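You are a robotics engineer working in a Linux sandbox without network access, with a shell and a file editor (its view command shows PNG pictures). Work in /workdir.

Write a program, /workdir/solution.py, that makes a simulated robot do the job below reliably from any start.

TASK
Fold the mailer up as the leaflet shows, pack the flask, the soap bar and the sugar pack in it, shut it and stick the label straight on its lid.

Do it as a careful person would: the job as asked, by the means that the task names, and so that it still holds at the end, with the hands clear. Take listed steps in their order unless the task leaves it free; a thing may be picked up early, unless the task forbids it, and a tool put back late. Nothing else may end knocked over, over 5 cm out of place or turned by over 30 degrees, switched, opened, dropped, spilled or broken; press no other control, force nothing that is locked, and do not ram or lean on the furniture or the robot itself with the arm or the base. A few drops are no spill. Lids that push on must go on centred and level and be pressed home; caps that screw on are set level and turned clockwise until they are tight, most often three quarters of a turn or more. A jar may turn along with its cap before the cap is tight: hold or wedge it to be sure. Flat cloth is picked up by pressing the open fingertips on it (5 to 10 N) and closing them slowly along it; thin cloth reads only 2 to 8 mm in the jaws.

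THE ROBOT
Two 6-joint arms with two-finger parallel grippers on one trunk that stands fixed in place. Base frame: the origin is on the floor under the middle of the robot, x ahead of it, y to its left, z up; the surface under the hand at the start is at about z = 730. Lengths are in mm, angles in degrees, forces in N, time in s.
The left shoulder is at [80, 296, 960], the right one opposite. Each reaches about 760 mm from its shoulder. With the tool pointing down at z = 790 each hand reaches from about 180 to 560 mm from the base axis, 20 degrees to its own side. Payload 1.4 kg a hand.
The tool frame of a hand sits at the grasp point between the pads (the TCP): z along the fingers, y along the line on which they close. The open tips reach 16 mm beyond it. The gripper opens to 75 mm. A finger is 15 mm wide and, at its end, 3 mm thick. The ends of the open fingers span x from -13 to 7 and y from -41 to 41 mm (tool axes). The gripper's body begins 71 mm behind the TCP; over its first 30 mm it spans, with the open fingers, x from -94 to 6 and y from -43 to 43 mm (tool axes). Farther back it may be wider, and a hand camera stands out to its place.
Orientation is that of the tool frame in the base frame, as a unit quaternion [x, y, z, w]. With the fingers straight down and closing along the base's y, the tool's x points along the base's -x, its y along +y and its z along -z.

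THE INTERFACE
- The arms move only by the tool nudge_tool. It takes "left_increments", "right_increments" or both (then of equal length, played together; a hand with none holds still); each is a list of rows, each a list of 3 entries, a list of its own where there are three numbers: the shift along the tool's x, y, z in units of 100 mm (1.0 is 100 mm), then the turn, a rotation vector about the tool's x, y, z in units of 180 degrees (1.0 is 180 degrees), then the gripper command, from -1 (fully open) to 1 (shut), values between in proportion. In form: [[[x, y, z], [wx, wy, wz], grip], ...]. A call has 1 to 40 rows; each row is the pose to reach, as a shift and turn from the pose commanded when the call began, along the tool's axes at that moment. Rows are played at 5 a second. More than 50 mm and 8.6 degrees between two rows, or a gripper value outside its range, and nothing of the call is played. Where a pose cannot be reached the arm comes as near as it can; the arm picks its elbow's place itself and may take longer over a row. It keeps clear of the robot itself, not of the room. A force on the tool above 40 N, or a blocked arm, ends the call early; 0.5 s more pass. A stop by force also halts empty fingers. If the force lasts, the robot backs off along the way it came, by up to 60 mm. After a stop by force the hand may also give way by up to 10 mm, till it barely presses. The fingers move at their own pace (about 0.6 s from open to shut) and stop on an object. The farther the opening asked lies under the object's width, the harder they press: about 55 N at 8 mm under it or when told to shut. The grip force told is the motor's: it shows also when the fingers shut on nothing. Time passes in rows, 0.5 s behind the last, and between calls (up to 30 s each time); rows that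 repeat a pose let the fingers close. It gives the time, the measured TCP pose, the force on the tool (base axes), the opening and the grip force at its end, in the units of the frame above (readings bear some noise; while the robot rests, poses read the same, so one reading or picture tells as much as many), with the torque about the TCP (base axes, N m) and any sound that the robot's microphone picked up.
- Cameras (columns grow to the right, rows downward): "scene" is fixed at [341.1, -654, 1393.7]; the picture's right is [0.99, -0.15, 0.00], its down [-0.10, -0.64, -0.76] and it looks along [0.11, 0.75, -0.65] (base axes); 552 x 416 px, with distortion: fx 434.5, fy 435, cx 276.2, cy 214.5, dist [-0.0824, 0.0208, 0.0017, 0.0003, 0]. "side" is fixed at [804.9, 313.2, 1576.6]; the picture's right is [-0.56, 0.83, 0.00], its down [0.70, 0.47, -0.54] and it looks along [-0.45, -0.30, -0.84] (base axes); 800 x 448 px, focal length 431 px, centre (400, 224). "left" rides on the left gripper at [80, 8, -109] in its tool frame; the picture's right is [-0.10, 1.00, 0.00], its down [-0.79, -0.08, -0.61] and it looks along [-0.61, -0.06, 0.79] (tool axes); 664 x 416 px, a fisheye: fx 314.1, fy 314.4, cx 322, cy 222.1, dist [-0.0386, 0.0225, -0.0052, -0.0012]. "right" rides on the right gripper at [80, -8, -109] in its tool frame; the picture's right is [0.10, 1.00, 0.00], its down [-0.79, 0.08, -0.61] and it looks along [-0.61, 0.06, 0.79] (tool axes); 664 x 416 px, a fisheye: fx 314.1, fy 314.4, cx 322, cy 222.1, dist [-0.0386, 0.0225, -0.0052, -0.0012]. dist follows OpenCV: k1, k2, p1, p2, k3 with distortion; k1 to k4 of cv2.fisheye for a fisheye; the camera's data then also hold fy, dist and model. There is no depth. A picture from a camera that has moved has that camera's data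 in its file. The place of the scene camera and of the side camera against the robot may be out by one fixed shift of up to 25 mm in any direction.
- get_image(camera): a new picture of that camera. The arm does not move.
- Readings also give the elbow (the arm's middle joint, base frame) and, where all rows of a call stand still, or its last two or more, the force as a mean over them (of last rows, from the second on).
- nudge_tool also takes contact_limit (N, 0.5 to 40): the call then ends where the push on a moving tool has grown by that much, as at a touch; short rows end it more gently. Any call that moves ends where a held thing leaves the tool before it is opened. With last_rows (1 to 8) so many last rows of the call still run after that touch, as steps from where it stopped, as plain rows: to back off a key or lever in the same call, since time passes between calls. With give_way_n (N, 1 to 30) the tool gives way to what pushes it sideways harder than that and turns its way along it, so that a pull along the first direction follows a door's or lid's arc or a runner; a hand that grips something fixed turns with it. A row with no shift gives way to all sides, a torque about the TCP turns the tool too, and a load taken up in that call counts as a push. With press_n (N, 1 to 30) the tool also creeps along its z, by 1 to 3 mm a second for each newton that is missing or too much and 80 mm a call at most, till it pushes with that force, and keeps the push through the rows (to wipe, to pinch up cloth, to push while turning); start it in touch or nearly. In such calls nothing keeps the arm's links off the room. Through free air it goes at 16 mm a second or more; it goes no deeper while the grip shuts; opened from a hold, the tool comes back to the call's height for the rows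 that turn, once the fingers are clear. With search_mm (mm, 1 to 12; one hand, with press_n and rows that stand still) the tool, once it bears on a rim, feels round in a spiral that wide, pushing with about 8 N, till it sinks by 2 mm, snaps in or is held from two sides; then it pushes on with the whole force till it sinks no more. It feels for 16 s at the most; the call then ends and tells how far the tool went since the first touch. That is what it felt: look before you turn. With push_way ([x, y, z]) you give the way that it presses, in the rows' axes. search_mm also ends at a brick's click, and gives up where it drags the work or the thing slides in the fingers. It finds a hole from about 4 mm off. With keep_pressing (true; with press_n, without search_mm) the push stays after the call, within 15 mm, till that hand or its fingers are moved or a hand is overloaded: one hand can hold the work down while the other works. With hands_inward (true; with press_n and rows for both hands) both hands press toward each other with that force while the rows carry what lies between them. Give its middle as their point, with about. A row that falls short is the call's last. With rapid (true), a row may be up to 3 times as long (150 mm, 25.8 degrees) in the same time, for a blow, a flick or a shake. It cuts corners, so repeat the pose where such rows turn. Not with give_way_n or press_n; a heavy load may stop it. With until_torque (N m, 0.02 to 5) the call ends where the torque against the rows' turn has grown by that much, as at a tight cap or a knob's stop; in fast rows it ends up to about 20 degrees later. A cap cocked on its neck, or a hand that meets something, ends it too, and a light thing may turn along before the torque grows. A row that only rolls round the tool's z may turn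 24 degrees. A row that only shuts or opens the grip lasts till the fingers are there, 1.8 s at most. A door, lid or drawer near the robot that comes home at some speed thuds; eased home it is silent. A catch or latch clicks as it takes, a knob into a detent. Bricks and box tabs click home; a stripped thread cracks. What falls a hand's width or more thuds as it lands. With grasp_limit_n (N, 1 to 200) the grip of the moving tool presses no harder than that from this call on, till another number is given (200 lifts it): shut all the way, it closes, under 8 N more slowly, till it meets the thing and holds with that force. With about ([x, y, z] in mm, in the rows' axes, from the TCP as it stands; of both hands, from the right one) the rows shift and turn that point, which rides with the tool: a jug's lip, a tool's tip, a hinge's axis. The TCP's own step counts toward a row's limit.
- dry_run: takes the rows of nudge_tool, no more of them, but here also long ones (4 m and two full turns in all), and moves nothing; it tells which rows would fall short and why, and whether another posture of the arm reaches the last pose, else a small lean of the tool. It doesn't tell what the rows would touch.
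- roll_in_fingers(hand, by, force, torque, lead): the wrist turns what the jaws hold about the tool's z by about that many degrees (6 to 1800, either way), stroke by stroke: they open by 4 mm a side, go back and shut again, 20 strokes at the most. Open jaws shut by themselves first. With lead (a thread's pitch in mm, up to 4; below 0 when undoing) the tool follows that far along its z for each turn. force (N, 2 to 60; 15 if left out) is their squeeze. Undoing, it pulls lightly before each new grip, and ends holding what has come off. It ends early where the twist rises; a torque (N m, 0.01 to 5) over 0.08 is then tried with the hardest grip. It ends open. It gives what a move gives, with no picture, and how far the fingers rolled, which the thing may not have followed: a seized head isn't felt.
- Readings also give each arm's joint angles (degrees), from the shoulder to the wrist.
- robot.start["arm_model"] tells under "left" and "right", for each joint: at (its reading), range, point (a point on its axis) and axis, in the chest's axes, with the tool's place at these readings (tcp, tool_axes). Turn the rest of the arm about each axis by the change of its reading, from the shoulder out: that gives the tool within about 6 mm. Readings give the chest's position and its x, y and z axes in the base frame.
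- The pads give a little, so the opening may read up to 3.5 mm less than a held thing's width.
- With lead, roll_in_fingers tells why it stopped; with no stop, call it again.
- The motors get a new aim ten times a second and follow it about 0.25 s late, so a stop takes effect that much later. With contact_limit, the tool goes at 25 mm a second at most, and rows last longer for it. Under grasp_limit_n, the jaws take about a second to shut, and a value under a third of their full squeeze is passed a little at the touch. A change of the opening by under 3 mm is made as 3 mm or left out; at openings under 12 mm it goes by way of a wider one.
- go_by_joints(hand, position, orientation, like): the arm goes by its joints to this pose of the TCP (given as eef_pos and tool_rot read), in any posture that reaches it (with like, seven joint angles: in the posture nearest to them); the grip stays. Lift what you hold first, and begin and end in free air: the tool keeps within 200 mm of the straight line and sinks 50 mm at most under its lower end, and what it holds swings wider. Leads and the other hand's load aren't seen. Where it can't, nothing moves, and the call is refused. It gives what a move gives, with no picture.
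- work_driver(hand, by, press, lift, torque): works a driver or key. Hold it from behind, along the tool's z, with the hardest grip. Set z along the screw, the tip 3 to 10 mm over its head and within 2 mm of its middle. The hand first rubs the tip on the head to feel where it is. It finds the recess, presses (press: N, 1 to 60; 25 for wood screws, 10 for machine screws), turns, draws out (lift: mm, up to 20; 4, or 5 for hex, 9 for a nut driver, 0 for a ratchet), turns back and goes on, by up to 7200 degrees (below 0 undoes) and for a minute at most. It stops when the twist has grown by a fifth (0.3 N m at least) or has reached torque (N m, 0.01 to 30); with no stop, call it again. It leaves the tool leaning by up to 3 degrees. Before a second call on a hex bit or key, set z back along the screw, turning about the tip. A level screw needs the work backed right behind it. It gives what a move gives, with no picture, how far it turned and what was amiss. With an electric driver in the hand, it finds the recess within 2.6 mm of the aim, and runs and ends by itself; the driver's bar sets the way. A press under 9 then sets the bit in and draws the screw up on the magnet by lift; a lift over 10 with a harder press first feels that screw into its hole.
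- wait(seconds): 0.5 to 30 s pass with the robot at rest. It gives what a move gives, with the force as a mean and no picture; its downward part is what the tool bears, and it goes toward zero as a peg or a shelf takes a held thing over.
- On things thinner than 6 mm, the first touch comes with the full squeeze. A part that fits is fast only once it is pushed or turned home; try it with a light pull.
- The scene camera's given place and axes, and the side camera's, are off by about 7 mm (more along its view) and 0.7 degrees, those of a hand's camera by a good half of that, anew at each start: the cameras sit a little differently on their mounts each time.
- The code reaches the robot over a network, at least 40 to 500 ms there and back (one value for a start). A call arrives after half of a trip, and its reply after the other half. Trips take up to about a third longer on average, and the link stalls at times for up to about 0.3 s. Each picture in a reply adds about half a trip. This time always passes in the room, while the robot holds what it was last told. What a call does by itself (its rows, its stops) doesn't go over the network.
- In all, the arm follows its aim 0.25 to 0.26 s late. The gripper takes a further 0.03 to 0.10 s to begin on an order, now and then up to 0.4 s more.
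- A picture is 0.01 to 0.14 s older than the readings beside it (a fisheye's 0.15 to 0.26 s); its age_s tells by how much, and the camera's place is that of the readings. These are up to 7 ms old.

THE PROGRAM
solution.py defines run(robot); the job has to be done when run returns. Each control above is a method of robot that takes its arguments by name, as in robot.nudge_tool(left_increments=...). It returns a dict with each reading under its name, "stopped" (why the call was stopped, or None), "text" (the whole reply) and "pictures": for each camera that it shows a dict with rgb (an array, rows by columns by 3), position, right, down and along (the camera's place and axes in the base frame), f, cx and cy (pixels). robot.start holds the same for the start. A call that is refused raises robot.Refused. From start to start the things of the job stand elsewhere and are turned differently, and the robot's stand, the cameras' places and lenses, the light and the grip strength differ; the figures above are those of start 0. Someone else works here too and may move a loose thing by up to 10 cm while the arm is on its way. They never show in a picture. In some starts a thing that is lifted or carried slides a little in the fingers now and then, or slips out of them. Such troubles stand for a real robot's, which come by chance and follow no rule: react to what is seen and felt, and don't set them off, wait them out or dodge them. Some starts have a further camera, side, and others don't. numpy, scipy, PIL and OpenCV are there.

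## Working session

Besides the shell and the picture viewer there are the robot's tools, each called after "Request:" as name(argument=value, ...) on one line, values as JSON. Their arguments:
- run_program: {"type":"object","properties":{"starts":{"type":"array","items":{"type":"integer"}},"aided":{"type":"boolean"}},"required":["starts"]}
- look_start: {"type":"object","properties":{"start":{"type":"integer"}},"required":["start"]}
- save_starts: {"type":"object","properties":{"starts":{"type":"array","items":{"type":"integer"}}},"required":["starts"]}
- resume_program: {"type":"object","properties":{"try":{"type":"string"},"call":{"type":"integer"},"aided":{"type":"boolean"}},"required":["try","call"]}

Start 0 reads:
time: 0.0
left_eef_pos: [318.6, 235.5, 941.9]
left_tool_rot: [0.003, 1.0, 0.004, 0.002]
left_force: [0.2, 0.6, 1.1]
left_moment: [0.02, -0.01, -0.03]
left_grip_width: 75.0
left_grip_force: 0.2
left_joint angles: [12.3, 8.7, 0.0, 103.9, 67.3, 90.5, 11.9]
left_elbow: [118.2, 287.0, 1221.0]
right_eef_pos: [266.9, -44.7, 943.2]
right_tool_rot: [-0.009, 1.0, -0.002, 0.001]
right_force: [-0.5, 0.6, 0.2]
right_moment: [0.01, 0.01, 0.01]
right_grip_width: 75.0
right_grip_force: 0.1
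right_joint angles: [45.7, 19.4, 0.0, 90.1, 70.5, 90.2, 44.6]
right_elbow: [135.1, -222.9, 1209.0]
chest position: [-0.1, -0.1, 960.0]
chest axes: [[1.0, 0.0, 0.0], [0.0, 1.0, 0.0], [0.0, 0.0, 1.0]]
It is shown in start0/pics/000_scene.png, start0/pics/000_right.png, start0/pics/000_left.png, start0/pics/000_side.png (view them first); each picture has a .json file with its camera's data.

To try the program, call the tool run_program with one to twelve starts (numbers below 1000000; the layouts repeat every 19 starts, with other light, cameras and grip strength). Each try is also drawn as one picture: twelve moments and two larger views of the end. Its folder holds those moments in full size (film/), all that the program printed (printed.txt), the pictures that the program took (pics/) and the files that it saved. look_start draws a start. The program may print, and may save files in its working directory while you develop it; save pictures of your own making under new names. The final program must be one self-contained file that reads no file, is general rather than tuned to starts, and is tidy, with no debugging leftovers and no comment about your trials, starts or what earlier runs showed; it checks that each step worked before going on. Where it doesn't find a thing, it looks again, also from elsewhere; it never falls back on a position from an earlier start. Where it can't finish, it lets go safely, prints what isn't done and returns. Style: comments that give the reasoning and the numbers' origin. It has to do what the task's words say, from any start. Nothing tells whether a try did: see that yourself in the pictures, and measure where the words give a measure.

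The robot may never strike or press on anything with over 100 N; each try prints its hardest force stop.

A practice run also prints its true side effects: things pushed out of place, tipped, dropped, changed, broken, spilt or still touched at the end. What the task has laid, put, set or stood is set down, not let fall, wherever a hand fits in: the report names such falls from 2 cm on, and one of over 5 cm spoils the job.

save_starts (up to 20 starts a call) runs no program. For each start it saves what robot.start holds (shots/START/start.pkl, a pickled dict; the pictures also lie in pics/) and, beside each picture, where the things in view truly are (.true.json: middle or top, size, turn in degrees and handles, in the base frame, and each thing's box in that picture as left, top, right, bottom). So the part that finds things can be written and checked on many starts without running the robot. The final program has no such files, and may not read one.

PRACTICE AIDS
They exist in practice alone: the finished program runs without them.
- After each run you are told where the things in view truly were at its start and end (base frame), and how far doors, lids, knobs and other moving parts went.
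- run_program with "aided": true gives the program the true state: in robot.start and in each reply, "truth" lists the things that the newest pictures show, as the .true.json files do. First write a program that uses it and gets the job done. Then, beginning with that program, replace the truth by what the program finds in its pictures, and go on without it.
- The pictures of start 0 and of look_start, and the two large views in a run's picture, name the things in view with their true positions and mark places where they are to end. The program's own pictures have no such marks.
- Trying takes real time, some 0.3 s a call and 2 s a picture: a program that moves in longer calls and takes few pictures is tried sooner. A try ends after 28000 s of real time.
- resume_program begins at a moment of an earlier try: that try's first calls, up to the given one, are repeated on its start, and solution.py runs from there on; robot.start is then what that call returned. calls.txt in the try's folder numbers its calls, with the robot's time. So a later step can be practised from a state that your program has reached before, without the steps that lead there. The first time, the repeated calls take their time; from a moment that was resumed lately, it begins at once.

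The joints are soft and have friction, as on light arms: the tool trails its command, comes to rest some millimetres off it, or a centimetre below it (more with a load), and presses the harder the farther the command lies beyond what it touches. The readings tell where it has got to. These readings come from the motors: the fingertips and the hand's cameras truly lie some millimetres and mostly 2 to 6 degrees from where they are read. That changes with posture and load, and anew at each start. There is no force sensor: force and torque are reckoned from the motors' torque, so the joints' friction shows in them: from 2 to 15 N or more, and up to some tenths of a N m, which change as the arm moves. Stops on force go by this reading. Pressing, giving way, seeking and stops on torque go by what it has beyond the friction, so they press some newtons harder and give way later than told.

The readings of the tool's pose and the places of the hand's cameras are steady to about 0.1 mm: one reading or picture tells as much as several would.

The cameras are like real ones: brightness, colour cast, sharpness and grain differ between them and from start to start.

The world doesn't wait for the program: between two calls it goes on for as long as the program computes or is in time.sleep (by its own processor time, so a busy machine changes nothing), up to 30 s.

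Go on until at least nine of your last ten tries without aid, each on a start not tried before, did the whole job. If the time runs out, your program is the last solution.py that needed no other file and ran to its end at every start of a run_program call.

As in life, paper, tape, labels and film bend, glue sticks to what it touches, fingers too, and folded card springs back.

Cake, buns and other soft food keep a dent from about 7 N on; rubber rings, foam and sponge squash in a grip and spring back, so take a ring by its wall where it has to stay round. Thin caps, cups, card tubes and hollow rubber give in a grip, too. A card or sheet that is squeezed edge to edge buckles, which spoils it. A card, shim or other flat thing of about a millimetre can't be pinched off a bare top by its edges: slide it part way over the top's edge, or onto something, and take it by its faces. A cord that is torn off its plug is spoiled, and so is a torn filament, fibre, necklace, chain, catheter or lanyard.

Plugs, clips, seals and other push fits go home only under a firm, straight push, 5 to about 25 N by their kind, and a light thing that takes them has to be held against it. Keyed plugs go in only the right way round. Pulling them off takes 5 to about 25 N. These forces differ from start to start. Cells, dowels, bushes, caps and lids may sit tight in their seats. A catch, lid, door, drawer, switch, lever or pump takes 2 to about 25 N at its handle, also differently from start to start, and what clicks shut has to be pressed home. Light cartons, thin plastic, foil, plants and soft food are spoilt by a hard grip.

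```bash
cd /workdir; ls -laR . | head -60; nproc; free -g; python3 -c "import numpy, scipy, cv2; print(numpy.__version__, scipy.__version__, cv2.__version__)"
```

```text
.:
total 16
drwxr-xr-x  4 agent agent 4096 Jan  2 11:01 .
drwxr-xr-x 22 root  root  4096 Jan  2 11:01 ..
drwxr-xr-x  2 agent agent 4096 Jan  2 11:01 pics
drwxr-xr-x  3 agent agent 4096 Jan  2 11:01 start0

./pics:
total 8
drwxr-xr-x 2 agent agent 4096 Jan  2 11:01 .
drwxr-xr-x 4 agent agent 4096 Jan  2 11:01 ..

./start0:
total 12
drwxr-xr-x 3 agent agent 4096 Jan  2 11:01 .
drwxr-xr-x 4 agent agent 4096 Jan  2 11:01 ..
drwxr-xr-x 2 agent agent 4096 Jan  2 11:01 pics

./start0/pics:
total 1648
drwxr-xr-x 2 agent agent   4096 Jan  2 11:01 .
drwxr-xr-x 3 agent agent   4096 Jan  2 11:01 ..
-rw-r--r-- 1 agent agent    275 Jan  1  1970 000_left.json
-rw-r--r-- 1 agent agent 372979 Jan  1  1970 000_left.png
-rw-r--r-- 1 agent agent    274 Jan  1  1970 000_right.json
-rw-r--r-- 1 agent agent 412418 Jan  1  1970 000_right.png
-rw-r--r-- 1 agent agent    275 Jan  1  1970 000_scene.json
-rw-r--r-- 1 agent agent 315540 Jan  1  1970 000_scene.png
-rw-r--r-- 1 agent agent    195 Jan  1  1970 000_side.json
-rw-r--r-- 1 agent agent 550626 Jan  1  1970 000_side.png
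2
               total        used        free      shared  buff/cache   available
Mem:               3           0           3           0           0           3
Swap:              0           0           0
2.3.5 1.16.1 4.12.0
```

View /workdir/start0/pics/000_scene.png

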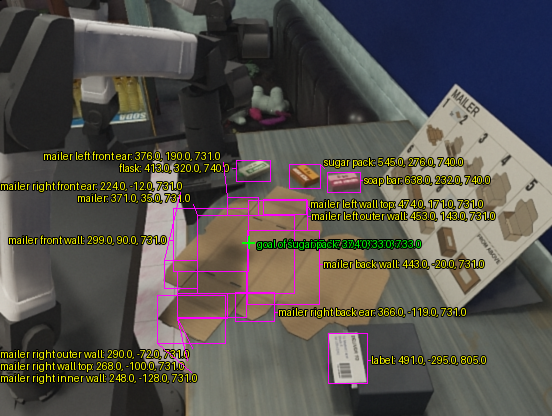

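View /workdir/start0/pics/000_right.png

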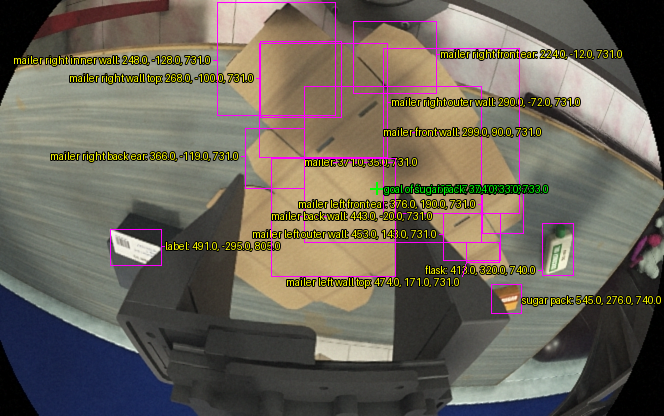

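View /workdir/start0/pics/000_left.png

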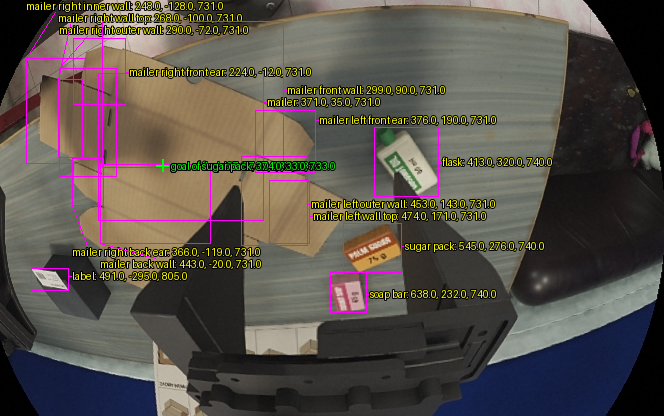

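View /workdir/start0/pics/000_side.png

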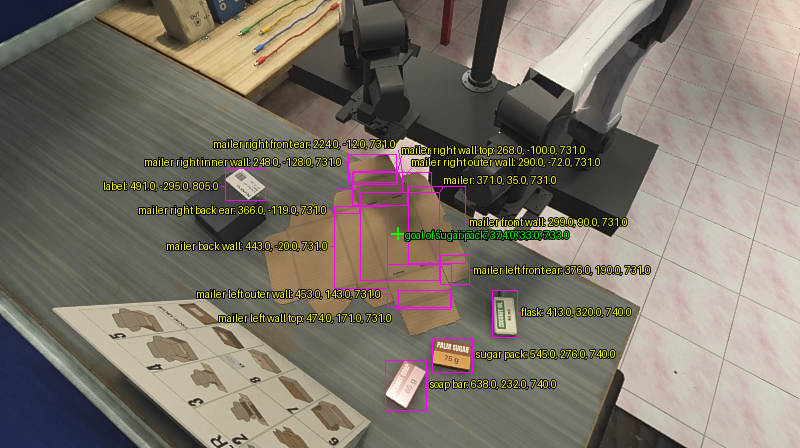

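Request:
save_starts(starts=[0,1,2,3,4,5,6,7,8,9,10,11,12,13,14,15,16,17,18])

```text
shots/0: start.pkl, pics/000_scene.true.json, pics/000_right.true.json, pics/000_left.true.json, pics/000_side.true.json
shots/1: start.pkl, pics/000_scene.true.json, pics/000_right.true.json, pics/000_left.true.json, pics/000_side.true.json
shots/2: start.pkl, pics/000_scene.true.json, pics/000_right.true.json, pics/000_left.true.json, pics/000_side.true.json
shots/3: start.pkl, pics/000_scene.true.json, pics/000_right.true.json, pics/000_left.true.json, pics/000_side.true.json
shots/4: start.pkl, pics/000_scene.true.json, pics/000_right.true.json, pics/000_left.true.json, pics/000_side.true.json
shots/5: start.pkl, pics/000_scene.true.json, pics/000_right.true.json, pics/000_left.true.json, pics/000_side.true.json
shots/6: start.pkl, pics/000_scene.true.json, pics/000_right.true.json, pics/000_left.true.json, pics/000_side.true.json
shots/7: start.pkl, pics/000_scene.true.json, pics/000_right.true.json, pics/000_left.true.json, pics/000_side.true.json
shots/8: start.pkl, pics/000_scene.true.json, pics/000_right.true.json, pics/000_left.true.json, pics/000_side.true.json
shots/9: start.pkl, pics/000_scene.true.json, pics/000_right.true.json, pics/000_left.true.json, pics/000_side.true.json
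shots/10: start.pkl, pics/000_scene.true.json, pics/000_right.true.json, pics/000_left.true.json, pics/000_side.true.json
shots/11: start.pkl, pics/000_scene.true.json, pics/000_right.true.json, pics/000_left.true.json, pics/000_side.true.json
shots/12: start.pkl, pics/000_scene.true.json, pics/000_right.true.json, pics/000_left.true.json, pics/000_side.true.json
shots/13: start.pkl, pics/000_scene.true.json, pics/000_right.true.json, pics/000_left.true.json, pics/000_side.true.json
shots/14: start.pkl, pics/000_scene.true.json, pics/000_right.true.json, pics/000_left.true.json, pics/000_side.true.json
shots/15: start.pkl, pics/000_scene.true.json, pics/000_right.true.json, pics/000_left.true.json, pics/000_side.true.json
shots/16: start.pkl, pics/000_scene.true.json, pics/000_right.true.json, pics/000_left.true.json, pics/000_side.true.json
shots/17: start.pkl, pics/000_scene.true.json, pics/000_right.true.json, pics/000_left.true.json, pics/000_side.true.json
shots/18: start.pkl, pics/000_scene.true.json, pics/000_right.true.json, pics/000_left.true.json, pics/000_side.true.json
```

```bash
cd /workdir; cat start0/pics/*.json; echo; ls -R shots | head -40
```

```text
{"position": [237.4, 244.2, 1051.1], "right": [0.1069, 0.9942, 0.0084], "down": [0.7835, -0.0894, 0.6149], "along": [0.6121, -0.0592, -0.7886], "f": 314.1, "cx": 322.0, "cy": 222.1, "fy": 314.4, "dist": [-0.0386, 0.0225, -0.0052, -0.0012], "model": "fisheye", "age_s": 0.186}{"position": [185.7, -54.0, 1052.6], "right": [-0.1135, 0.9935, -0.003], "down": [0.7838, 0.0914, 0.6143], "along": [0.6105, 0.0673, -0.7891], "f": 314.1, "cx": 322.0, "cy": 222.1, "fy": 314.4, "dist": [-0.0386, 0.0225, -0.0052, -0.0012], "model": "fisheye", "age_s": 0.233}{"position": [341.1, -654.0, 1393.7], "right": [0.9889, -0.1489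, 0.0], "down": [-0.0963, -0.6399, -0.7624], "along": [0.1135, 0.7539, -0.6471], "f": 434.5, "cx": 276.2, "cy": 214.5, "fy": 435.0, "dist": [-0.0824, 0.0208, 0.0017, 0.0003, 0], "model": "radial", "age_s": 0.027}{"position": [804.9, 313.2, 1576.6], "right": [-0.5586, 0.8294, 0.0], "down": [0.6965, 0.4691, -0.543], "along": [-0.4504, -0.3033, -0.8397], "f": 431.1, "cx": 400.0, "cy": 224.0, "age_s": 0.028}
shots:
0
1
10
11
12
13
14
15
16
17
18
2
3
4
5
6
7
8
9

shots/0:
pics
start.pkl

shots/0/pics:
000_left.json
000_left.png
000_left.true.json
000_right.json
000_right.png
000_right.true.json
000_scene.json
000_scene.png
000_scene.true.json
000_side.json
000_side.png
000_side.true.json

shots/1:
```

```bash
cd /workdir; cat shots/0/pics/000_side.true.json; echo; python3 -c "
import pickle
d=pickle.load(open('shots/0/start.pkl','rb'))
for k,v in d.items():
    if k=='pictures':
        for c,p in v.items(): print(c,{kk:(vv if kk!='rgb' else vv.shape) for kk,vv in p.items()})
    else: print(k,':',v)
"
```

```text
{"time_s": 0.0, "things": [{"name": "mailer", "centre": [371.0, 35.0, 731.0], "size": [206.0, 118.0, 3.0], "yaw": -127.0, "tilt": 0, "foot_top_z": [730.0, 733.0], "box": [360, 192, 439, 280]}, {"name": "flask", "centre": [413.0, 320.0, 740.0], "size": [93.0, 44.0, 20.0], "yaw": -149.0, "tilt": 0, "foot_top_z": [730.0, 750.0], "box": [492, 290, 517, 337]}, {"name": "mailer inside", "top": [374.0, 33.0, 733.0], "size": [162.0, 91.0], "yaw": -127.0}, {"name": "soap bar", "centre": [638.0, 232.0, 740.0], "size": [74.0, 46.0, 20.0], "yaw": -177.0, "tilt": 0, "foot_top_z": [730.0, 750.0], "box": [385, 360, 426, 410]}, {"name": "sugar pack", "centre": [545.0, 276.0, 740.0], "size": [70.0, 48.0, 20.0], "yaw": 113.0, "tilt": 0, "foot_top_z": [730.0, 750.0], "box": [432, 338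, 472, 372]}, {"name": "label", "centre": [491.0, -295.0, 805.0], "size": [85.0, 46.0, 0.0], "yaw": -98.0, "tilt": 0, "foot_top_z": [805.0, 806.0], "box": [225, 168, 265, 200]}, {"name": "mailer right outer wall", "centre": [290.0, -72.0, 731.0], "moves": "turns", "axis": [-0.8, 0.6, 0.0], "pivot": [309.0, -47.0, 731.0], "now": -0.0, "shut_open": [90.0, 0.0], "box": [352, 172, 407, 205]}, {"name": "mailer right wall top", "centre": [268.0, -100.0, 731.0], "moves": "turns", "axis": [-0.8, 0.6, 0.0], "pivot": [271.0, -97.0, 731.0], "now": 0.0, "shut_open": [90.0, 0.0], "box": [353, 171, 397, 184]}, {"name": "mailer right front ear", "centre": [224.0, -12.0, 731.0], "handles": [[214.0, -30.0, 731.0]], "moves": "turns", "axis": [-0.8, 0.6, 0.0], "pivot": [238.0, 11.0, 731.0], "now": -0.0, "shut_open": [90.0, 0.0], "box": [402, 172, 431, 192]}, {"name": "mailer right inner wall", "centre": [248.0, -128.0, 731.0], "handles": [[234.0, -146.0, 731.0]], "moves": "turns", "axis": [-0.8, 0.6, 0.0], "pivot": [267.0, -103.0, 731.0], "now": 0.0, "shut_open": [90.0, 0.0], "box": [348, 154, 396, 182]}, {"name": "mailer left front ear", "centre": [376.0, 190.0, 731.0], "handles": [[392.0, 204.0, 731.0]], "moves": "turns", "axis": [0.8, -0.6, 0.0], "pivot": [359.0, 170.0, 731.0], "now": -0.0, "shut_open": [90.0, 0.0], "box": [440, 255, 469, 284]}, {"name": "mailer right back ear", "centre": [366.0, -119.0, 731.0], "handles": [[350.0, -133.0, 731.0]], "moves": "turns", "axis": [-0.8, 0.6, 0.0], "pivot": [383.0, -99.0, 731.0], "now": 0.0, "shut_open": [90.0, 0.0], "box": [333, 189, 359, 213]}, {"name": "mailer front wall", "centre": [299.0, 90.0, 731.0], "moves": "turns", "axis": [0.6, 0.8, 0.0], "pivot": [324.0, 71.0, 731.0], "now": 0.0, "shut_open": [90.0, 0.0], "box": [408, 186, 465, 263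]}, {"name": "mailer left outer wall", "centre": [453.0, 143.0, 731.0], "moves": "turns", "axis": [0.8, -0.6, 0.0], "pivot": [433.0, 118.0, 731.0], "now": -0.0, "shut_open": [90.0, 0.0], "box": [387, 264, 451, 307]}, {"name": "mailer left wall top", "centre": [474.0, 171.0, 731.0], "moves": "turns", "axis": [0.8, -0.6, 0.0], "pivot": [471.0, 168.0, 731.0], "now": 0.0, "shut_open": [90.0, 0.0], "box": [398, 290, 450, 309]}, {"name": "mailer back wall", "centre": [443.0, -20.0, 731.0], "moves": "turns", "axis": [-0.6, -0.8, 0.0], "pivot": [418.0, 0.0, 731.0], "now": -0.0, "shut_open": [90.0, 0.0], "box": [334, 206, 387, 288]}]}
stopped : None
text : time: 0.0
left_eef_pos: [318.6, 235.5, 941.9]
left_tool_rot: [0.003, 1.0, 0.004, 0.002]
left_force: [0.2, 0.6, 1.1]
left_moment: [0.02, -0.01, -0.03]
left_grip_width: 75.0
left_grip_force: 0.2
left_joint angles: [12.3, 8.7, 0.0, 103.9, 67.3, 90.5, 11.9]
left_elbow: [118.2, 287.0, 1221.0]
right_eef_pos: [266.9, -44.7, 943.2]
right_tool_rot: [-0.009, 1.0, -0.002, 0.001]
right_force: [-0.5, 0.6, 0.2]
right_moment: [0.01, 0.01, 0.01]
right_grip_width: 75.0
right_grip_force: 0.1
right_joint angles: [45.7, 19.4, 0.0, 90.1, 70.5, 90.2, 44.6]
right_elbow: [135.1, -222.9, 1209.0]
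chest position: [-0.1, -0.1, 960.0]
chest axes: [[1.0, 0.0, 0.0], [0.0, 1.0, 0.0], [0.0, 0.0, 1.0]]
time : 0.0
left_eef_pos : [318.6, 235.5, 941.9]
left_tool_rot : [0.003, 1.0, 0.004, 0.002]
left_force : [0.2, 0.6, 1.1]
left_moment : [0.02, -0.01, -0.03]
left_grip_width : 75.0
left_grip_force : 0.2
left_joint angles : [12.3, 8.7, 0.0, 103.9, 67.3, 90.5, 11.9]
left_elbow : [118.2, 287.0, 1221.0]
right_eef_pos : [266.9, -44.7, 943.2]
right_tool_rot : [-0.009, 1.0, -0.002, 0.001]
right_force : [-0.5, 0.6, 0.2]
right_moment : [0.01, 0.01, 0.01]
right_grip_width : 75.0
right_grip_force : 0.1
right_joint angles : [45.7, 19.4, 0.0, 90.1, 70.5, 90.2, 44.6]
right_elbow : [135.1, -222.9, 1209.0]
chest position : [-0.1, -0.1, 960.0]
chest axes : [[1.0, 0.0, 0.0], [0.0, 1.0, 0.0], [0.0, 0.0, 1.0]]
scene {'position': array([ 341.1, -654. , 1393.7]), 'right': array([ 0.9889, -0.1489,  0.    ]), 'down': array([-0.0963, -0.6399, -0.7624]), 'along': array([ 0.1135,  0.7539, -0.6471]), 'f': 434.5, 'cx': 276.2, 'cy': 214.5, 'fy': 435.0, 'dist': array([-0.0824,  0.0208,  0.0017,  0.0003,  0.    ]), 'model': 'radial', 'age_s': 0.027, 'rgb': (416, 552, 3)}
right {'position': array([ 185.7,  -54. , 1052.6]), 'right': array([-0.1135,  0.9935, -0.003 ]), 'down': array([0.7838, 0.0914, 0.6143]), 'along': array([ 0.6105,  0.0673, -0.7891]), 'f': 314.1, 'cx': 322.0, 'cy': 222.1, 'fy': 314.4, 'dist': array([-0.0386,  0.0225, -0.0052, -0.0012]), 'model': 'fisheye', 'age_s': 0.233, 'rgb': (416, 664, 3)}
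left {'position': array([ 237.4,  244.2, 1051.1]), 'right': array([0.1069, 0.9942, 0.0084]), 'down': array([ 0.7835, -0.0894,  0.6149]), 'along': array([ 0.6121, -0.0592, -0.7886]), 'f': 314.1, 'cx': 322.0, 'cy': 222.1, 'fy': 314.4, 'dist': array([-0.0386,  0.0225, -0.0052, -0.0012]), 'model': 'fisheye', 'age_s': 0.186, 'rgb': (416, 664, 3)}
side {'position': array([ 804.9,  313.2, 1576.6]), 'right': array([-0.5586,  0.8294,  0.    ]), 'down': array([ 0.6965,  0.4691, -0.543 ]), 'along': array([-0.4504, -0.3033, -0.8397]), 'f': 431.1, 'cx': 400.0, 'cy': 224.0, 'age_s': 0.028, 'rgb': (448, 800, 3)}
arm_model : {'left': {'at': [12.32, 8.67, 0.0, 103.9, 67.33, 90.46, 11.87], 'range': [[-148.0, 173.0], [-88.0, 118.0], [0.0, 0.0], [2.0, 175.0], [-88.0, 88.0], [2.0, 178.0], [-118.0, 118.0]], 'point': [[60.0, 300.0, -40.9], [79.5, 295.7, 0.0], [79.5, 295.7, 0.0], [118.4, 287.2, 261.0], [361.9, 234.0, 222.4], [400.7, 225.6, 148.5], [362.2, 234.3, 113.1]], 'axis': [[0.0, 0.0, -1.0], [0.2133, 0.977, 0.0], [0.0, 0.0, 0.0], [0.2133, 0.977, 0.0], [0.2133, 0.977, 0.0], [0.977, -0.2133, 0.0018], [-0.0035, -0.0075, 1.0]], 'slides': [False, False, False, False, False, False, False], 'tcp': [318.7, 235.6, -18.1], 'tool_axes': [[-1.0, 0.0078, -0.0035], [0.0078, 0.9999, 0.0076], [0.0035, 0.0075, -1.0]]}, 'right': {'at': [45.67, 19.43, 0.0, 90.12, 70.5, 90.21, 44.65], 'range': [[-148.0, 173.0], [-88.0, 118.0], [0.0, 0.0], [2.0, 175.0], [-88.0, 88.0], [2.0, 178.0], [-118.0, 118.0]], 'point': [[60.0, -300.0, -40.9], [74.0, -285.7, 0.0], [74.0, -285.7, 0.0], [135.3, -222.8, 249.0], [310.7, -43.3, 223.5], [338.3, -15.1, 149.5], [310.7, -43.5, 114.2]], 'axis': [[0.0, 0.0, 1.0], [-0.7153, 0.6988, 0.0], [0.0, 0.0, 0.0], [-0.7153, 0.6988, 0.0], [-0.7153, 0.6988, 0.0], [-0.6988, -0.7153, 0.0009], [0.002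, -0.0033, -1.0]], 'slides': [False, False, False, False, False, False, False], 'tcp': [267.0, -44.7, -16.9], 'tool_axes': [[-0.9998, -0.0179, -0.002], [-0.0179, 0.9998, -0.0033], [0.002, -0.0033, -1.0]]}}
```

```bash
cd /workdir; mkdir -p tools v; cat > tools/show.py <<'E'
import pickle,sys,cv2,numpy as np
def load(s): return pickle.load(open(f'/workdir/shots/{s}/start.pkl','rb'))
E
python3 - <<'E'
import pickle,cv2,numpy as np,json,glob
for s in range(19):
    d=pickle.load(open(f'/workdir/shots/{s}/start.pkl','rb'))
    th={}
    for f in glob.glob(f'/workdir/shots/{s}/pics/*.true.json'):
        for t in json.load(open(f))['things']: th[t['name']]=t
    print(s,list(d['pictures']),d['left_eef_pos'],d['right_eef_pos'],d['chest position'], d['pictures']['scene']['position'])
    for n in th:
        if n in('mailer','mailer inside') or not n.startswith('mailer'):
            t=th[n]; print('    ',n,t.get('centre',t.get('top')),t.get('size'),t.get('yaw'))
d=pickle.load(open(f'/workdir/shots/0/start.pkl','rb'))
for c,p in d['pictures'].items():
    cv2.imwrite(f'/workdir/v/s0_{c}.png',cv2.resize(p['rgb'][...,::-1],None,fx=2,fy=2,interpolation=cv2.INTER_CUBIC))
E
```

```text
0 ['scene', 'right', 'left', 'side'] [318.6, 235.5, 941.9] [266.9, -44.7, 943.2] [-0.1, -0.1, 960.0] [ 341.1 -654.  1393.7]
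     mailer [371.0, 35.0, 731.0] [206.0, 118.0, 3.0] -127.0
     flask [413.0, 320.0, 740.0] [93.0, 44.0, 20.0] -149.0
     mailer inside [374.0, 33.0, 733.0] [162.0, 91.0] -127.0
     soap bar [638.0, 232.0, 740.0] [74.0, 46.0, 20.0] -177.0
     sugar pack [545.0, 276.0, 740.0] [70.0, 48.0, 20.0] 113.0
     label [491.0, -295.0, 805.0] [85.0, 46.0, 0.0] -98.0
1 ['scene', 'right', 'left', 'side'] [308.7, 249.1, 987.1] [268.6, -55.3, 979.6] [0.1, 0.1, 959.9] [ 622.7 -745.  1850.5]
     mailer [359.0, 7.0, 731.0] [206.0, 118.0, 3.0] -103.0
     flask [289.0, 307.0, 740.0] [93.0, 44.0, 20.0] -63.0
     mailer inside [363.0, 6.0, 733.0] [162.0, 91.0] -103.0
     soap bar [563.0, 183.0, 740.0] [74.0, 46.0, 20.0] 19.0
     sugar pack [430.0, 386.0, 740.0] [70.0, 48.0, 20.0] -178.0
     label [481.0, -375.0, 805.0] [85.0, 46.0, 0.0] -118.0
2 ['scene', 'right', 'left', 'side'] [290.3, 320.2, 942.0] [268.8, -2.5, 943.8] [0.1, 0.2, 960.1] [ 701.4 -555.  1483.7]
     mailer [356.0, 137.0, 731.0] [206.0, 118.0, 3.0] -130.0
     flask [368.0, 407.0, 740.0] [93.0, 44.0, 20.0] 121.0
     mailer inside [359.0, 135.0, 733.0] [162.0, 91.0] -130.0
     soap bar [594.0, 221.0, 740.0] [74.0, 46.0, 20.0] -85.0
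     sugar pack [521.0, 373.0, 740.0] [70.0, 48.0, 20.0] 175.0
     label [368.0, -313.0, 805.0] [85.0, 46.0, 0.0] -117.0
3 ['scene', 'right', 'left', 'side'] [340.5, 204.9, 977.3] [320.3, -88.8, 965.6] [0.1, 0.1, 959.9] [ 328.1  747.8 1419.8]
     mailer [279.0, 22.0, 731.0] [206.0, 118.0, 3.0] -87.0
     flask [273.0, 367.0, 740.0] [93.0, 44.0, 20.0] 125.0
     mailer inside [283.0, 22.0, 733.0] [162.0, 91.0] -87.0
     soap bar [460.0, 218.0, 740.0] [74.0, 46.0, 20.0] -92.0
     sugar pack [591.0, 226.0, 740.0] [70.0, 48.0, 20.0] -151.0
     label [549.0, -324.0, 805.0] [85.0, 46.0, 0.0] -121.0
4 ['scene', 'right', 'left', 'side'] [374.5, 211.8, 942.6] [266.4, -453.3, 993.7] [0.2, 0.3, 959.8] [ 154.5  978.2 1506.9]
     mailer [370.0, -72.0, 731.0] [206.0, 118.0, 3.0] -112.0
     flask [427.0, 319.0, 740.0] [93.0, 44.0, 20.0] -148.0
     mailer inside [373.0, -74.0, 733.0] [162.0, 91.0] -112.0
     soap bar [370.0, 218.0, 740.0] [74.0, 46.0, 20.0] -178.0
     sugar pack [587.0, 138.0, 740.0] [70.0, 48.0, 20.0] 60.0
     label [586.0, -353.0, 805.0] [85.0, 46.0, 0.0] -101.0
5 ['scene', 'right', 'left', 'side'] [346.0, 187.4, 943.6] [309.5, -116.7, 943.7] [0.1, -0.1, 960.2] [ 100.8 -745.5 1373.5]
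     mailer [300.0, -69.0, 731.0] [206.0, 118.0, 3.0] -109.0
     flask [366.0, 363.0, 740.0] [93.0, 44.0, 20.0] 14.0
     mailer inside [304.0, -70.0, 733.0] [162.0, 91.0] -109.0
     soap bar [527.0, 206.0, 740.0] [74.0, 46.0, 20.0] -82.0
     sugar pack [340.0, 210.0, 740.0] [70.0, 48.0, 20.0] 99.0
     label [388.0, -403.0, 805.0] [85.0, 46.0, 0.0] -102.0
6 ['scene', 'right', 'left', 'side'] [335.5, 208.0, 963.4] [309.8, -122.7, 943.3] [-0.2, -0.1, 959.9] [  34.9  922.4 1762.1]
     mailer [334.0, -68.0, 731.0] [206.0, 118.0, 3.0] -99.0
     flask [465.0, 206.0, 740.0] [93.0, 44.0, 20.0] -18.0
     mailer inside [338.0, -68.0, 733.0] [162.0, 91.0] -99.0
     soap bar [653.0, 300.0, 740.0] [74.0, 46.0, 20.0] 170.0
     sugar pack [236.0, 383.0, 740.0] [70.0, 48.0, 20.0] 83.0
     label [301.0, -401.0, 805.0] [85.0, 46.0, 0.0] -102.0
7 ['scene', 'right', 'left', 'side'] [237.5, 490.8, 968.9] [324.7, -71.6, 943.4] [-0.0, 0.0, 960.1] [ 186.2 -660.2 1505.4]
     mailer [311.0, -53.0, 731.0] [206.0, 118.0, 3.0] -98.0
     flask [297.0, 385.0, 740.0] [93.0, 44.0, 20.0] 133.0
     mailer inside [315.0, -53.0, 733.0] [162.0, 91.0] -98.0
     soap bar [556.0, 238.0, 740.0] [74.0, 46.0, 20.0] 155.0
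     sugar pack [401.0, 263.0, 740.0] [70.0, 48.0, 20.0] 10.0
     label [304.0, -356.0, 805.0] [85.0, 46.0, 0.0] -110.0
8 ['scene', 'right', 'left', 'side'] [363.7, 222.9, 942.9] [319.7, -87.4, 943.8] [0.1, -0.1, 960.1] [ 345.8 1144.7 2056. ]
     mailer [236.0, -50.0, 731.0] [206.0, 118.0, 3.0] -100.0
     flask [293.0, 355.0, 740.0] [93.0, 44.0, 20.0] 125.0
     mailer inside [240.0, -51.0, 733.0] [162.0, 91.0] -100.0
     soap bar [430.0, 192.0, 740.0] [74.0, 46.0, 20.0] -173.0
     sugar pack [452.0, 344.0, 740.0] [70.0, 48.0, 20.0] 125.0
     label [375.0, -287.0, 805.0] [85.0, 46.0, 0.0] -125.0
9 ['scene', 'right', 'left', 'side'] [305.9, 459.8, 976.0] [269.0, 16.4, 944.8] [-0.1, 0.1, 960.1] [ 725.  -433.1 1410.9]
     mailer [243.0, 152.0, 731.0] [206.0, 118.0, 3.0] -82.0
     flask [220.0, 512.0, 740.0] [93.0, 44.0, 20.0] 95.0
     mailer inside [247.0, 153.0, 733.0] [162.0, 91.0] -82.0
     soap bar [499.0, 383.0, 740.0] [74.0, 46.0, 20.0] 90.0
     sugar pack [399.0, 474.0, 740.0] [70.0, 48.0, 20.0] -50.0
     label [378.0, -180.0, 805.0] [85.0, 46.0, 0.0] -91.0
10 ['scene', 'right', 'left', 'side'] [308.2, 323.7, 1023.1] [267.7, -8.3, 944.1] [-0.0, 0.1, 960.0] [  66.7 1054.6 1676.3]
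     mailer [388.0, 133.0, 731.0] [206.0, 118.0, 3.0] -85.0
     flask [510.0, 386.0, 740.0] [93.0, 44.0, 20.0] 2.0
     mailer inside [392.0, 133.0, 733.0] [162.0, 91.0] -85.0
     soap bar [648.0, 418.0, 740.0] [74.0, 46.0, 20.0] -75.0
     sugar pack [582.0, 526.0, 740.0] [70.0, 48.0, 20.0] -6.0
     label [456.0, -204.0, 805.0] [85.0, 46.0, 0.0] -100.0
11 ['scene', 'right', 'left', 'side'] [287.1, 171.2, 1008.6] [262.7, -61.4, 978.4] [0.2, -0.1, 960.1] [ 141.5  696.7 1458.6]
     mailer [330.0, -24.0, 732.0] [206.0, 118.0, 3.0] -73.0
     flask [256.0, 361.0, 740.0] [93.0, 44.0, 20.0] -165.0
     mailer inside [334.0, -23.0, 733.0] [162.0, 91.0] -73.0
     soap bar [439.0, 330.0, 740.0] [74.0, 46.0, 20.0] -91.0
     sugar pack [508.0, 229.0, 740.0] [70.0, 48.0, 20.0] 16.0
     label [283.0, -303.0, 805.0] [85.0, 46.0, 0.0] -111.0
12 ['scene', 'right', 'left', 'side'] [380.6, 349.8, 942.9] [268.1, -44.8, 973.3] [-0.0, -0.1, 959.9] [  660.9 -1000.6  1629.6]
     mailer [333.0, 29.0, 731.0] [206.0, 118.0, 3.0] -96.0
     flask [311.0, 352.0, 740.0] [93.0, 44.0, 20.0] 73.0
     mailer inside [337.0, 28.0, 733.0] [162.0, 91.0] -96.0
     soap bar [614.0, 364.0, 740.0] [74.0, 46.0, 20.0] 105.0
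     sugar pack [465.0, 290.0, 740.0] [70.0, 48.0, 20.0] -25.0
     label [519.0, -341.0, 805.0] [85.0, 46.0, 0.0] -88.0
13 ['scene', 'right', 'left', 'side'] [309.4, 247.5, 971.4] [322.6, -76.8, 943.7] [0.2, 0.1, 960.0] [ 177.5 -745.1 1390.7]
     mailer [283.0, -17.0, 731.0] [206.0, 118.0, 3.0] -114.0
     flask [287.0, 398.0, 740.0] [93.0, 44.0, 20.0] -154.0
     mailer inside [287.0, -19.0, 733.0] [162.0, 91.0] -114.0
     soap bar [598.0, 385.0, 740.0] [74.0, 46.0, 20.0] 64.0
     sugar pack [529.0, 215.0, 740.0] [70.0, 48.0, 20.0] -71.0
     label [279.0, -311.0, 805.0] [85.0, 46.0, 0.0] -106.0
14 ['scene', 'right', 'left', 'side'] [238.3, 602.0, 946.6] [268.9, -6.2, 943.5] [0.1, -0.0, 959.9] [ 177.5 -596.1 1328.7]
     mailer [293.0, 25.0, 731.0] [206.0, 118.0, 3.0] -83.0
     flask [424.0, 407.0, 740.0] [93.0, 44.0, 20.0] -174.0
     mailer inside [297.0, 25.0, 733.0] [162.0, 91.0] -83.0
     soap bar [433.0, 320.0, 740.0] [74.0, 46.0, 20.0] -9.0
     sugar pack [551.0, 390.0, 740.0] [70.0, 48.0, 20.0] -122.0
     label [458.0, -243.0, 805.0] [85.0, 46.0, 0.0] -107.0
15 ['scene', 'right', 'left', 'side'] [293.4, 406.2, 942.4] [265.9, 49.5, 943.9] [0.1, -0.0, 959.9] [ 683.3 -917.3 1631.9]
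     mailer [275.0, 162.0, 731.0] [206.0, 118.0, 3.0] -84.0
     flask [353.0, 447.0, 740.0] [93.0, 44.0, 20.0] 4.0
     mailer inside [279.0, 162.0, 733.0] [162.0, 91.0] -84.0
     soap bar [491.0, 427.0, 740.0] [74.0, 46.0, 20.0] 73.0
     sugar pack [225.0, 452.0, 740.0] [70.0, 48.0, 20.0] -96.0
     label [243.0, -300.0, 805.0] [85.0, 46.0, 0.0] -65.0
16 ['scene', 'right', 'left', 'side'] [308.0, 249.2, 991.9] [269.9, -43.9, 989.0] [-0.1, 0.0, 960.0] [ 178.6 -732.8 1476.5]
     mailer [297.0, -54.0, 731.0] [206.0, 118.0, 3.0] -94.0
     flask [224.0, 393.0, 740.0] [93.0, 44.0, 20.0] -83.0
     mailer inside [301.0, -55.0, 733.0] [162.0, 91.0] -94.0
     soap bar [386.0, 279.0, 740.0] [74.0, 46.0, 20.0] -96.0
     sugar pack [275.0, 270.0, 740.0] [70.0, 48.0, 20.0] 72.0
     label [326.0, -383.0, 805.0] [85.0, 46.0, 0.0] -118.0
17 ['scene', 'right', 'left', 'side'] [313.5, 279.5, 998.6] [267.5, 15.0, 943.9] [-0.1, 0.1, 960.1] [  66.9 -934.7 1511.6]
     mailer [272.0, 58.0, 731.0] [206.0, 118.0, 3.0] -86.0
     flask [428.0, 362.0, 740.0] [93.0, 44.0, 20.0] -63.0
     mailer inside [276.0, 58.0, 733.0] [162.0, 91.0] -86.0
     soap bar [545.0, 387.0, 740.0] [74.0, 46.0, 20.0] -166.0
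     sugar pack [405.0, 496.0, 740.0] [70.0, 48.0, 20.0] 137.0
     label [462.0, -276.0, 805.0] [85.0, 46.0, 0.0] -110.0
18 ['scene', 'right', 'left', 'side'] [260.8, 357.0, 980.5] [268.6, -8.7, 943.9] [-0.0, -0.0, 960.0] [ 565.2 -450.5 1508.5]
     mailer [319.0, 78.0, 731.0] [206.0, 118.0, 3.0] -95.0
     flask [308.0, 396.0, 740.0] [93.0, 44.0, 20.0] -51.0
     mailer inside [323.0, 77.0, 733.0] [162.0, 91.0] -95.0
     soap bar [447.0, 454.0, 740.0] [74.0, 46.0, 20.0] -7.0
     sugar pack [563.0, 371.0, 740.0] [70.0, 48.0, 20.0] 5.0
     label [403.0, -198.0, 805.0] [85.0, 46.0, 0.0] -64.0
```

View /workdir/v/s0_scene.png

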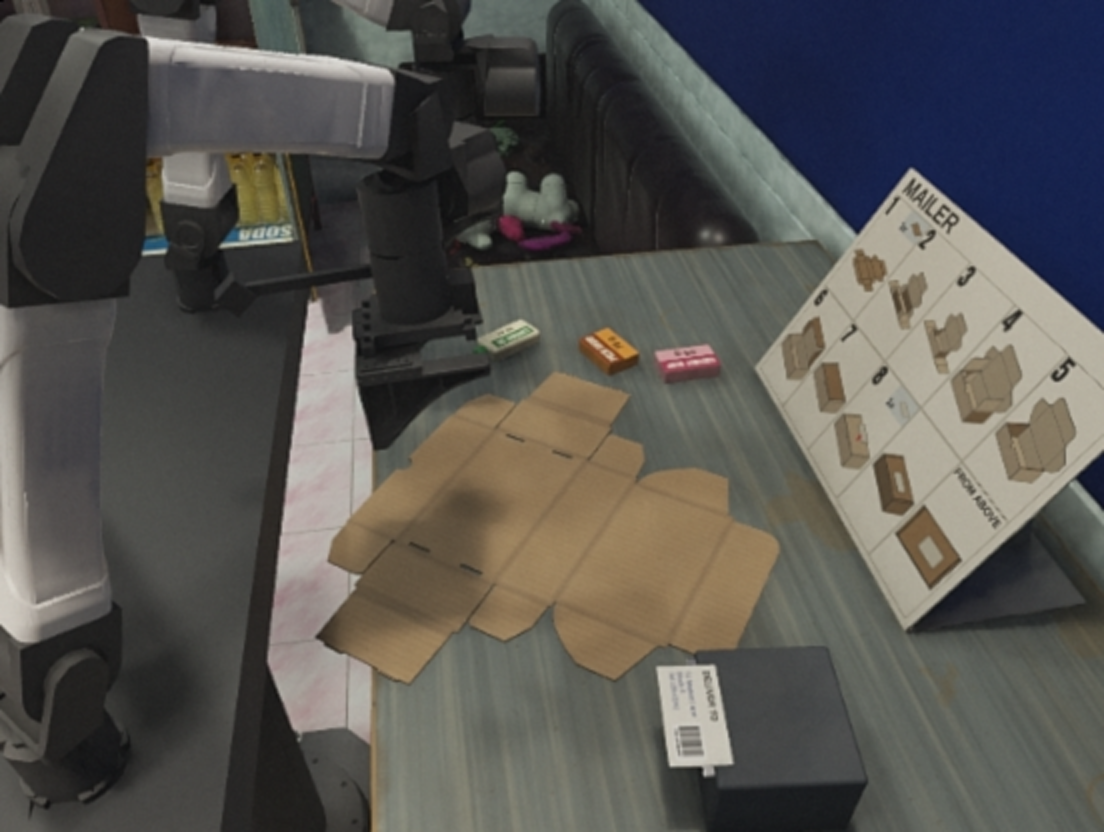

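View /workdir/v/s0_side.png

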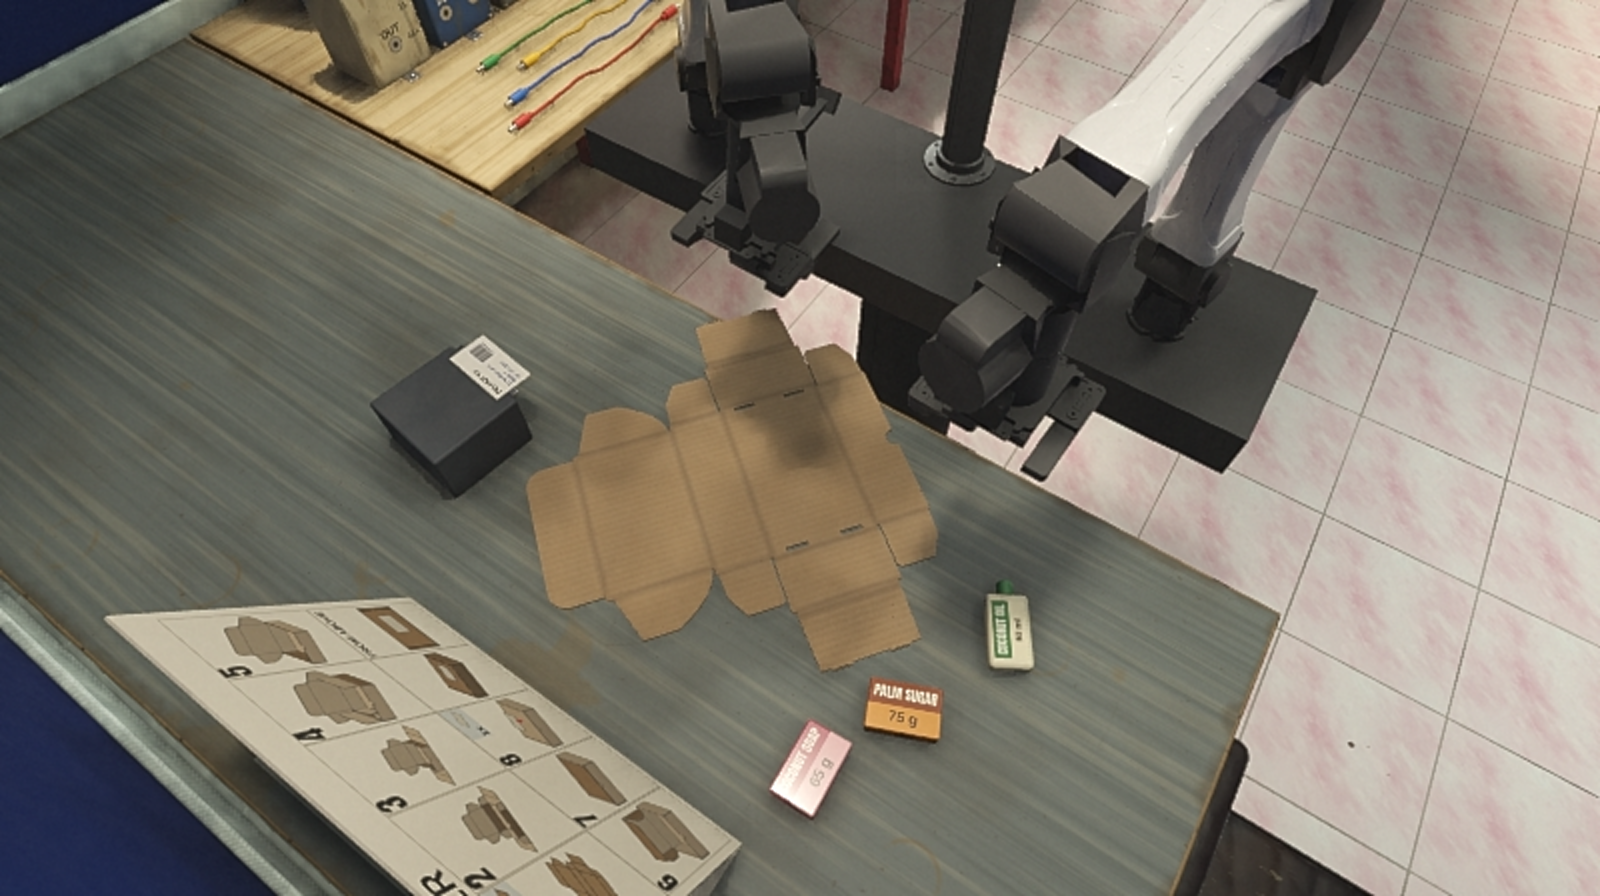

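```bash
cd /workdir; python3 - <<'E'
import pickle,cv2,numpy as np,json,glob
for cam in ('scene','side'):
  ims=[]
  for s in range(19):
    d=pickle.load(open(f'/workdir/shots/{s}/start.pkl','rb'))
    im=d['pictures'][cam]['rgb'][...,::-1].copy()
    print(s,im.shape,d['pictures'][cam]['f'],d['pictures'][cam]['position'],d['pictures']['left']['rgb'].shape)
    im=cv2.resize(im,(480,int(480*im.shape[0]/im.shape[1])))
    c=np.zeros((362,480,3),np.uint8); c[:min(362,im.shape[0])]=im[:362]
    cv2.putText(c,str(s),(5,25),0,1,(0,255,255),2)
    ims.append(c)
  ims.append(ims[0]*0)
  cv2.imwrite(f'v/all_{cam}.png',np.vstack([np.hstack(ims[i*4:i*4+4]) for i in range(5)]))
E
```

```text
0 (416, 552, 3) 434.5 [ 341.1 -654.  1393.7] (416, 664, 3)
1 (416, 552, 3) 489.8 [ 622.7 -745.  1850.5] (416, 664, 3)
2 (416, 552, 3) 436.9 [ 701.4 -555.  1483.7] (416, 664, 3)
3 (416, 552, 3) 384.3 [ 328.1  747.8 1419.8] (416, 664, 3)
4 (416, 552, 3) 526.0 [ 154.5  978.2 1506.9] (416, 664, 3)
5 (416, 552, 3) 461.3 [ 100.8 -745.5 1373.5] (416, 664, 3)
6 (416, 552, 3) 526.0 [  34.9  922.4 1762.1] (416, 664, 3)
7 (416, 552, 3) 392.3 [ 186.2 -660.2 1505.4] (416, 664, 3)
8 (416, 552, 3) 526.0 [ 345.8 1144.7 2056. ] (416, 664, 3)
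9 (416, 552, 3) 447.1 [ 725.  -433.1 1410.9] (416, 664, 3)
10 (416, 552, 3) 526.0 [  66.7 1054.6 1676.3] (416, 664, 3)
11 (416, 552, 3) 526.0 [ 141.5  696.7 1458.6] (416, 664, 3)
12 (416, 552, 3) 526.0 [  660.9 -1000.6  1629.6] (416, 664, 3)
13 (416, 552, 3) 490.3 [ 177.5 -745.1 1390.7] (416, 664, 3)
14 (416, 552, 3) 455.4 [ 177.5 -596.1 1328.7] (416, 664, 3)
15 (416, 552, 3) 526.0 [ 683.3 -917.3 1631.9] (416, 664, 3)
16 (416, 552, 3) 436.5 [ 178.6 -732.8 1476.5] (416, 664, 3)
17 (416, 552, 3) 526.0 [  66.9 -934.7 1511.6] (416, 664, 3)
18 (416, 552, 3) 423.3 [ 565.2 -450.5 1508.5] (416, 664, 3)
0 (448, 800, 3) 431.1 [ 804.9  313.2 1576.6] (416, 664, 3)
1 (448, 800, 3) 585.8 [  76.8  754.4 1831.6] (416, 664, 3)
2 (448, 800, 3) 615.4 [-364.5 1494.5 2294. ] (416, 664, 3)
3 (448, 800, 3) 615.4 [-164.1 1177.  1950.3] (416, 664, 3)
4 (448, 800, 3) 469.6 [ 596.6 -679.2 1462.8] (416, 664, 3)
5 (448, 800, 3) 572.5 [ 682.7 -722.9 1374. ] (416, 664, 3)
6 (448, 800, 3) 497.5 [ 561.3 -697.5 1533. ] (416, 664, 3)
7 (448, 800, 3) 489.0 [ 773.3  603.2 1546.9] (416, 664, 3)
8 (448, 800, 3) 565.7 [ 155.  -117.4 1728.3] (416, 664, 3)
9 (448, 800, 3) 521.9 [ 185.3   50.  1784.9] (416, 664, 3)
10 (448, 800, 3) 525.3 [ 687.2 -497.7 1457.8] (416, 664, 3)
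11 (448, 800, 3) 489.9 [ 733.3  338.2 1632.1] (416, 664, 3)
12 (448, 800, 3) 615.4 [-1.3000e+00 -6.6100e+02  1.4315e+03] (416, 664, 3)
13 (448, 800, 3) 612.5 [ 176.2  825.6 1390.4] (416, 664, 3)
14 (448, 800, 3) 615.4 [ 628.  1201.8 1498.9] (416, 664, 3)
15 (448, 800, 3) 615.4 [-179.4 1309.1 1941.1] (416, 664, 3)
16 (448, 800, 3) 543.7 [ 135.1  736.7 1475.1] (416, 664, 3)
17 (448, 800, 3) 476.1 [ 252.9  875.4 1339.4] (416, 664, 3)
18 (448, 800, 3) 565.6 [ 162.   686.9 1507.7] (416, 664, 3)
```

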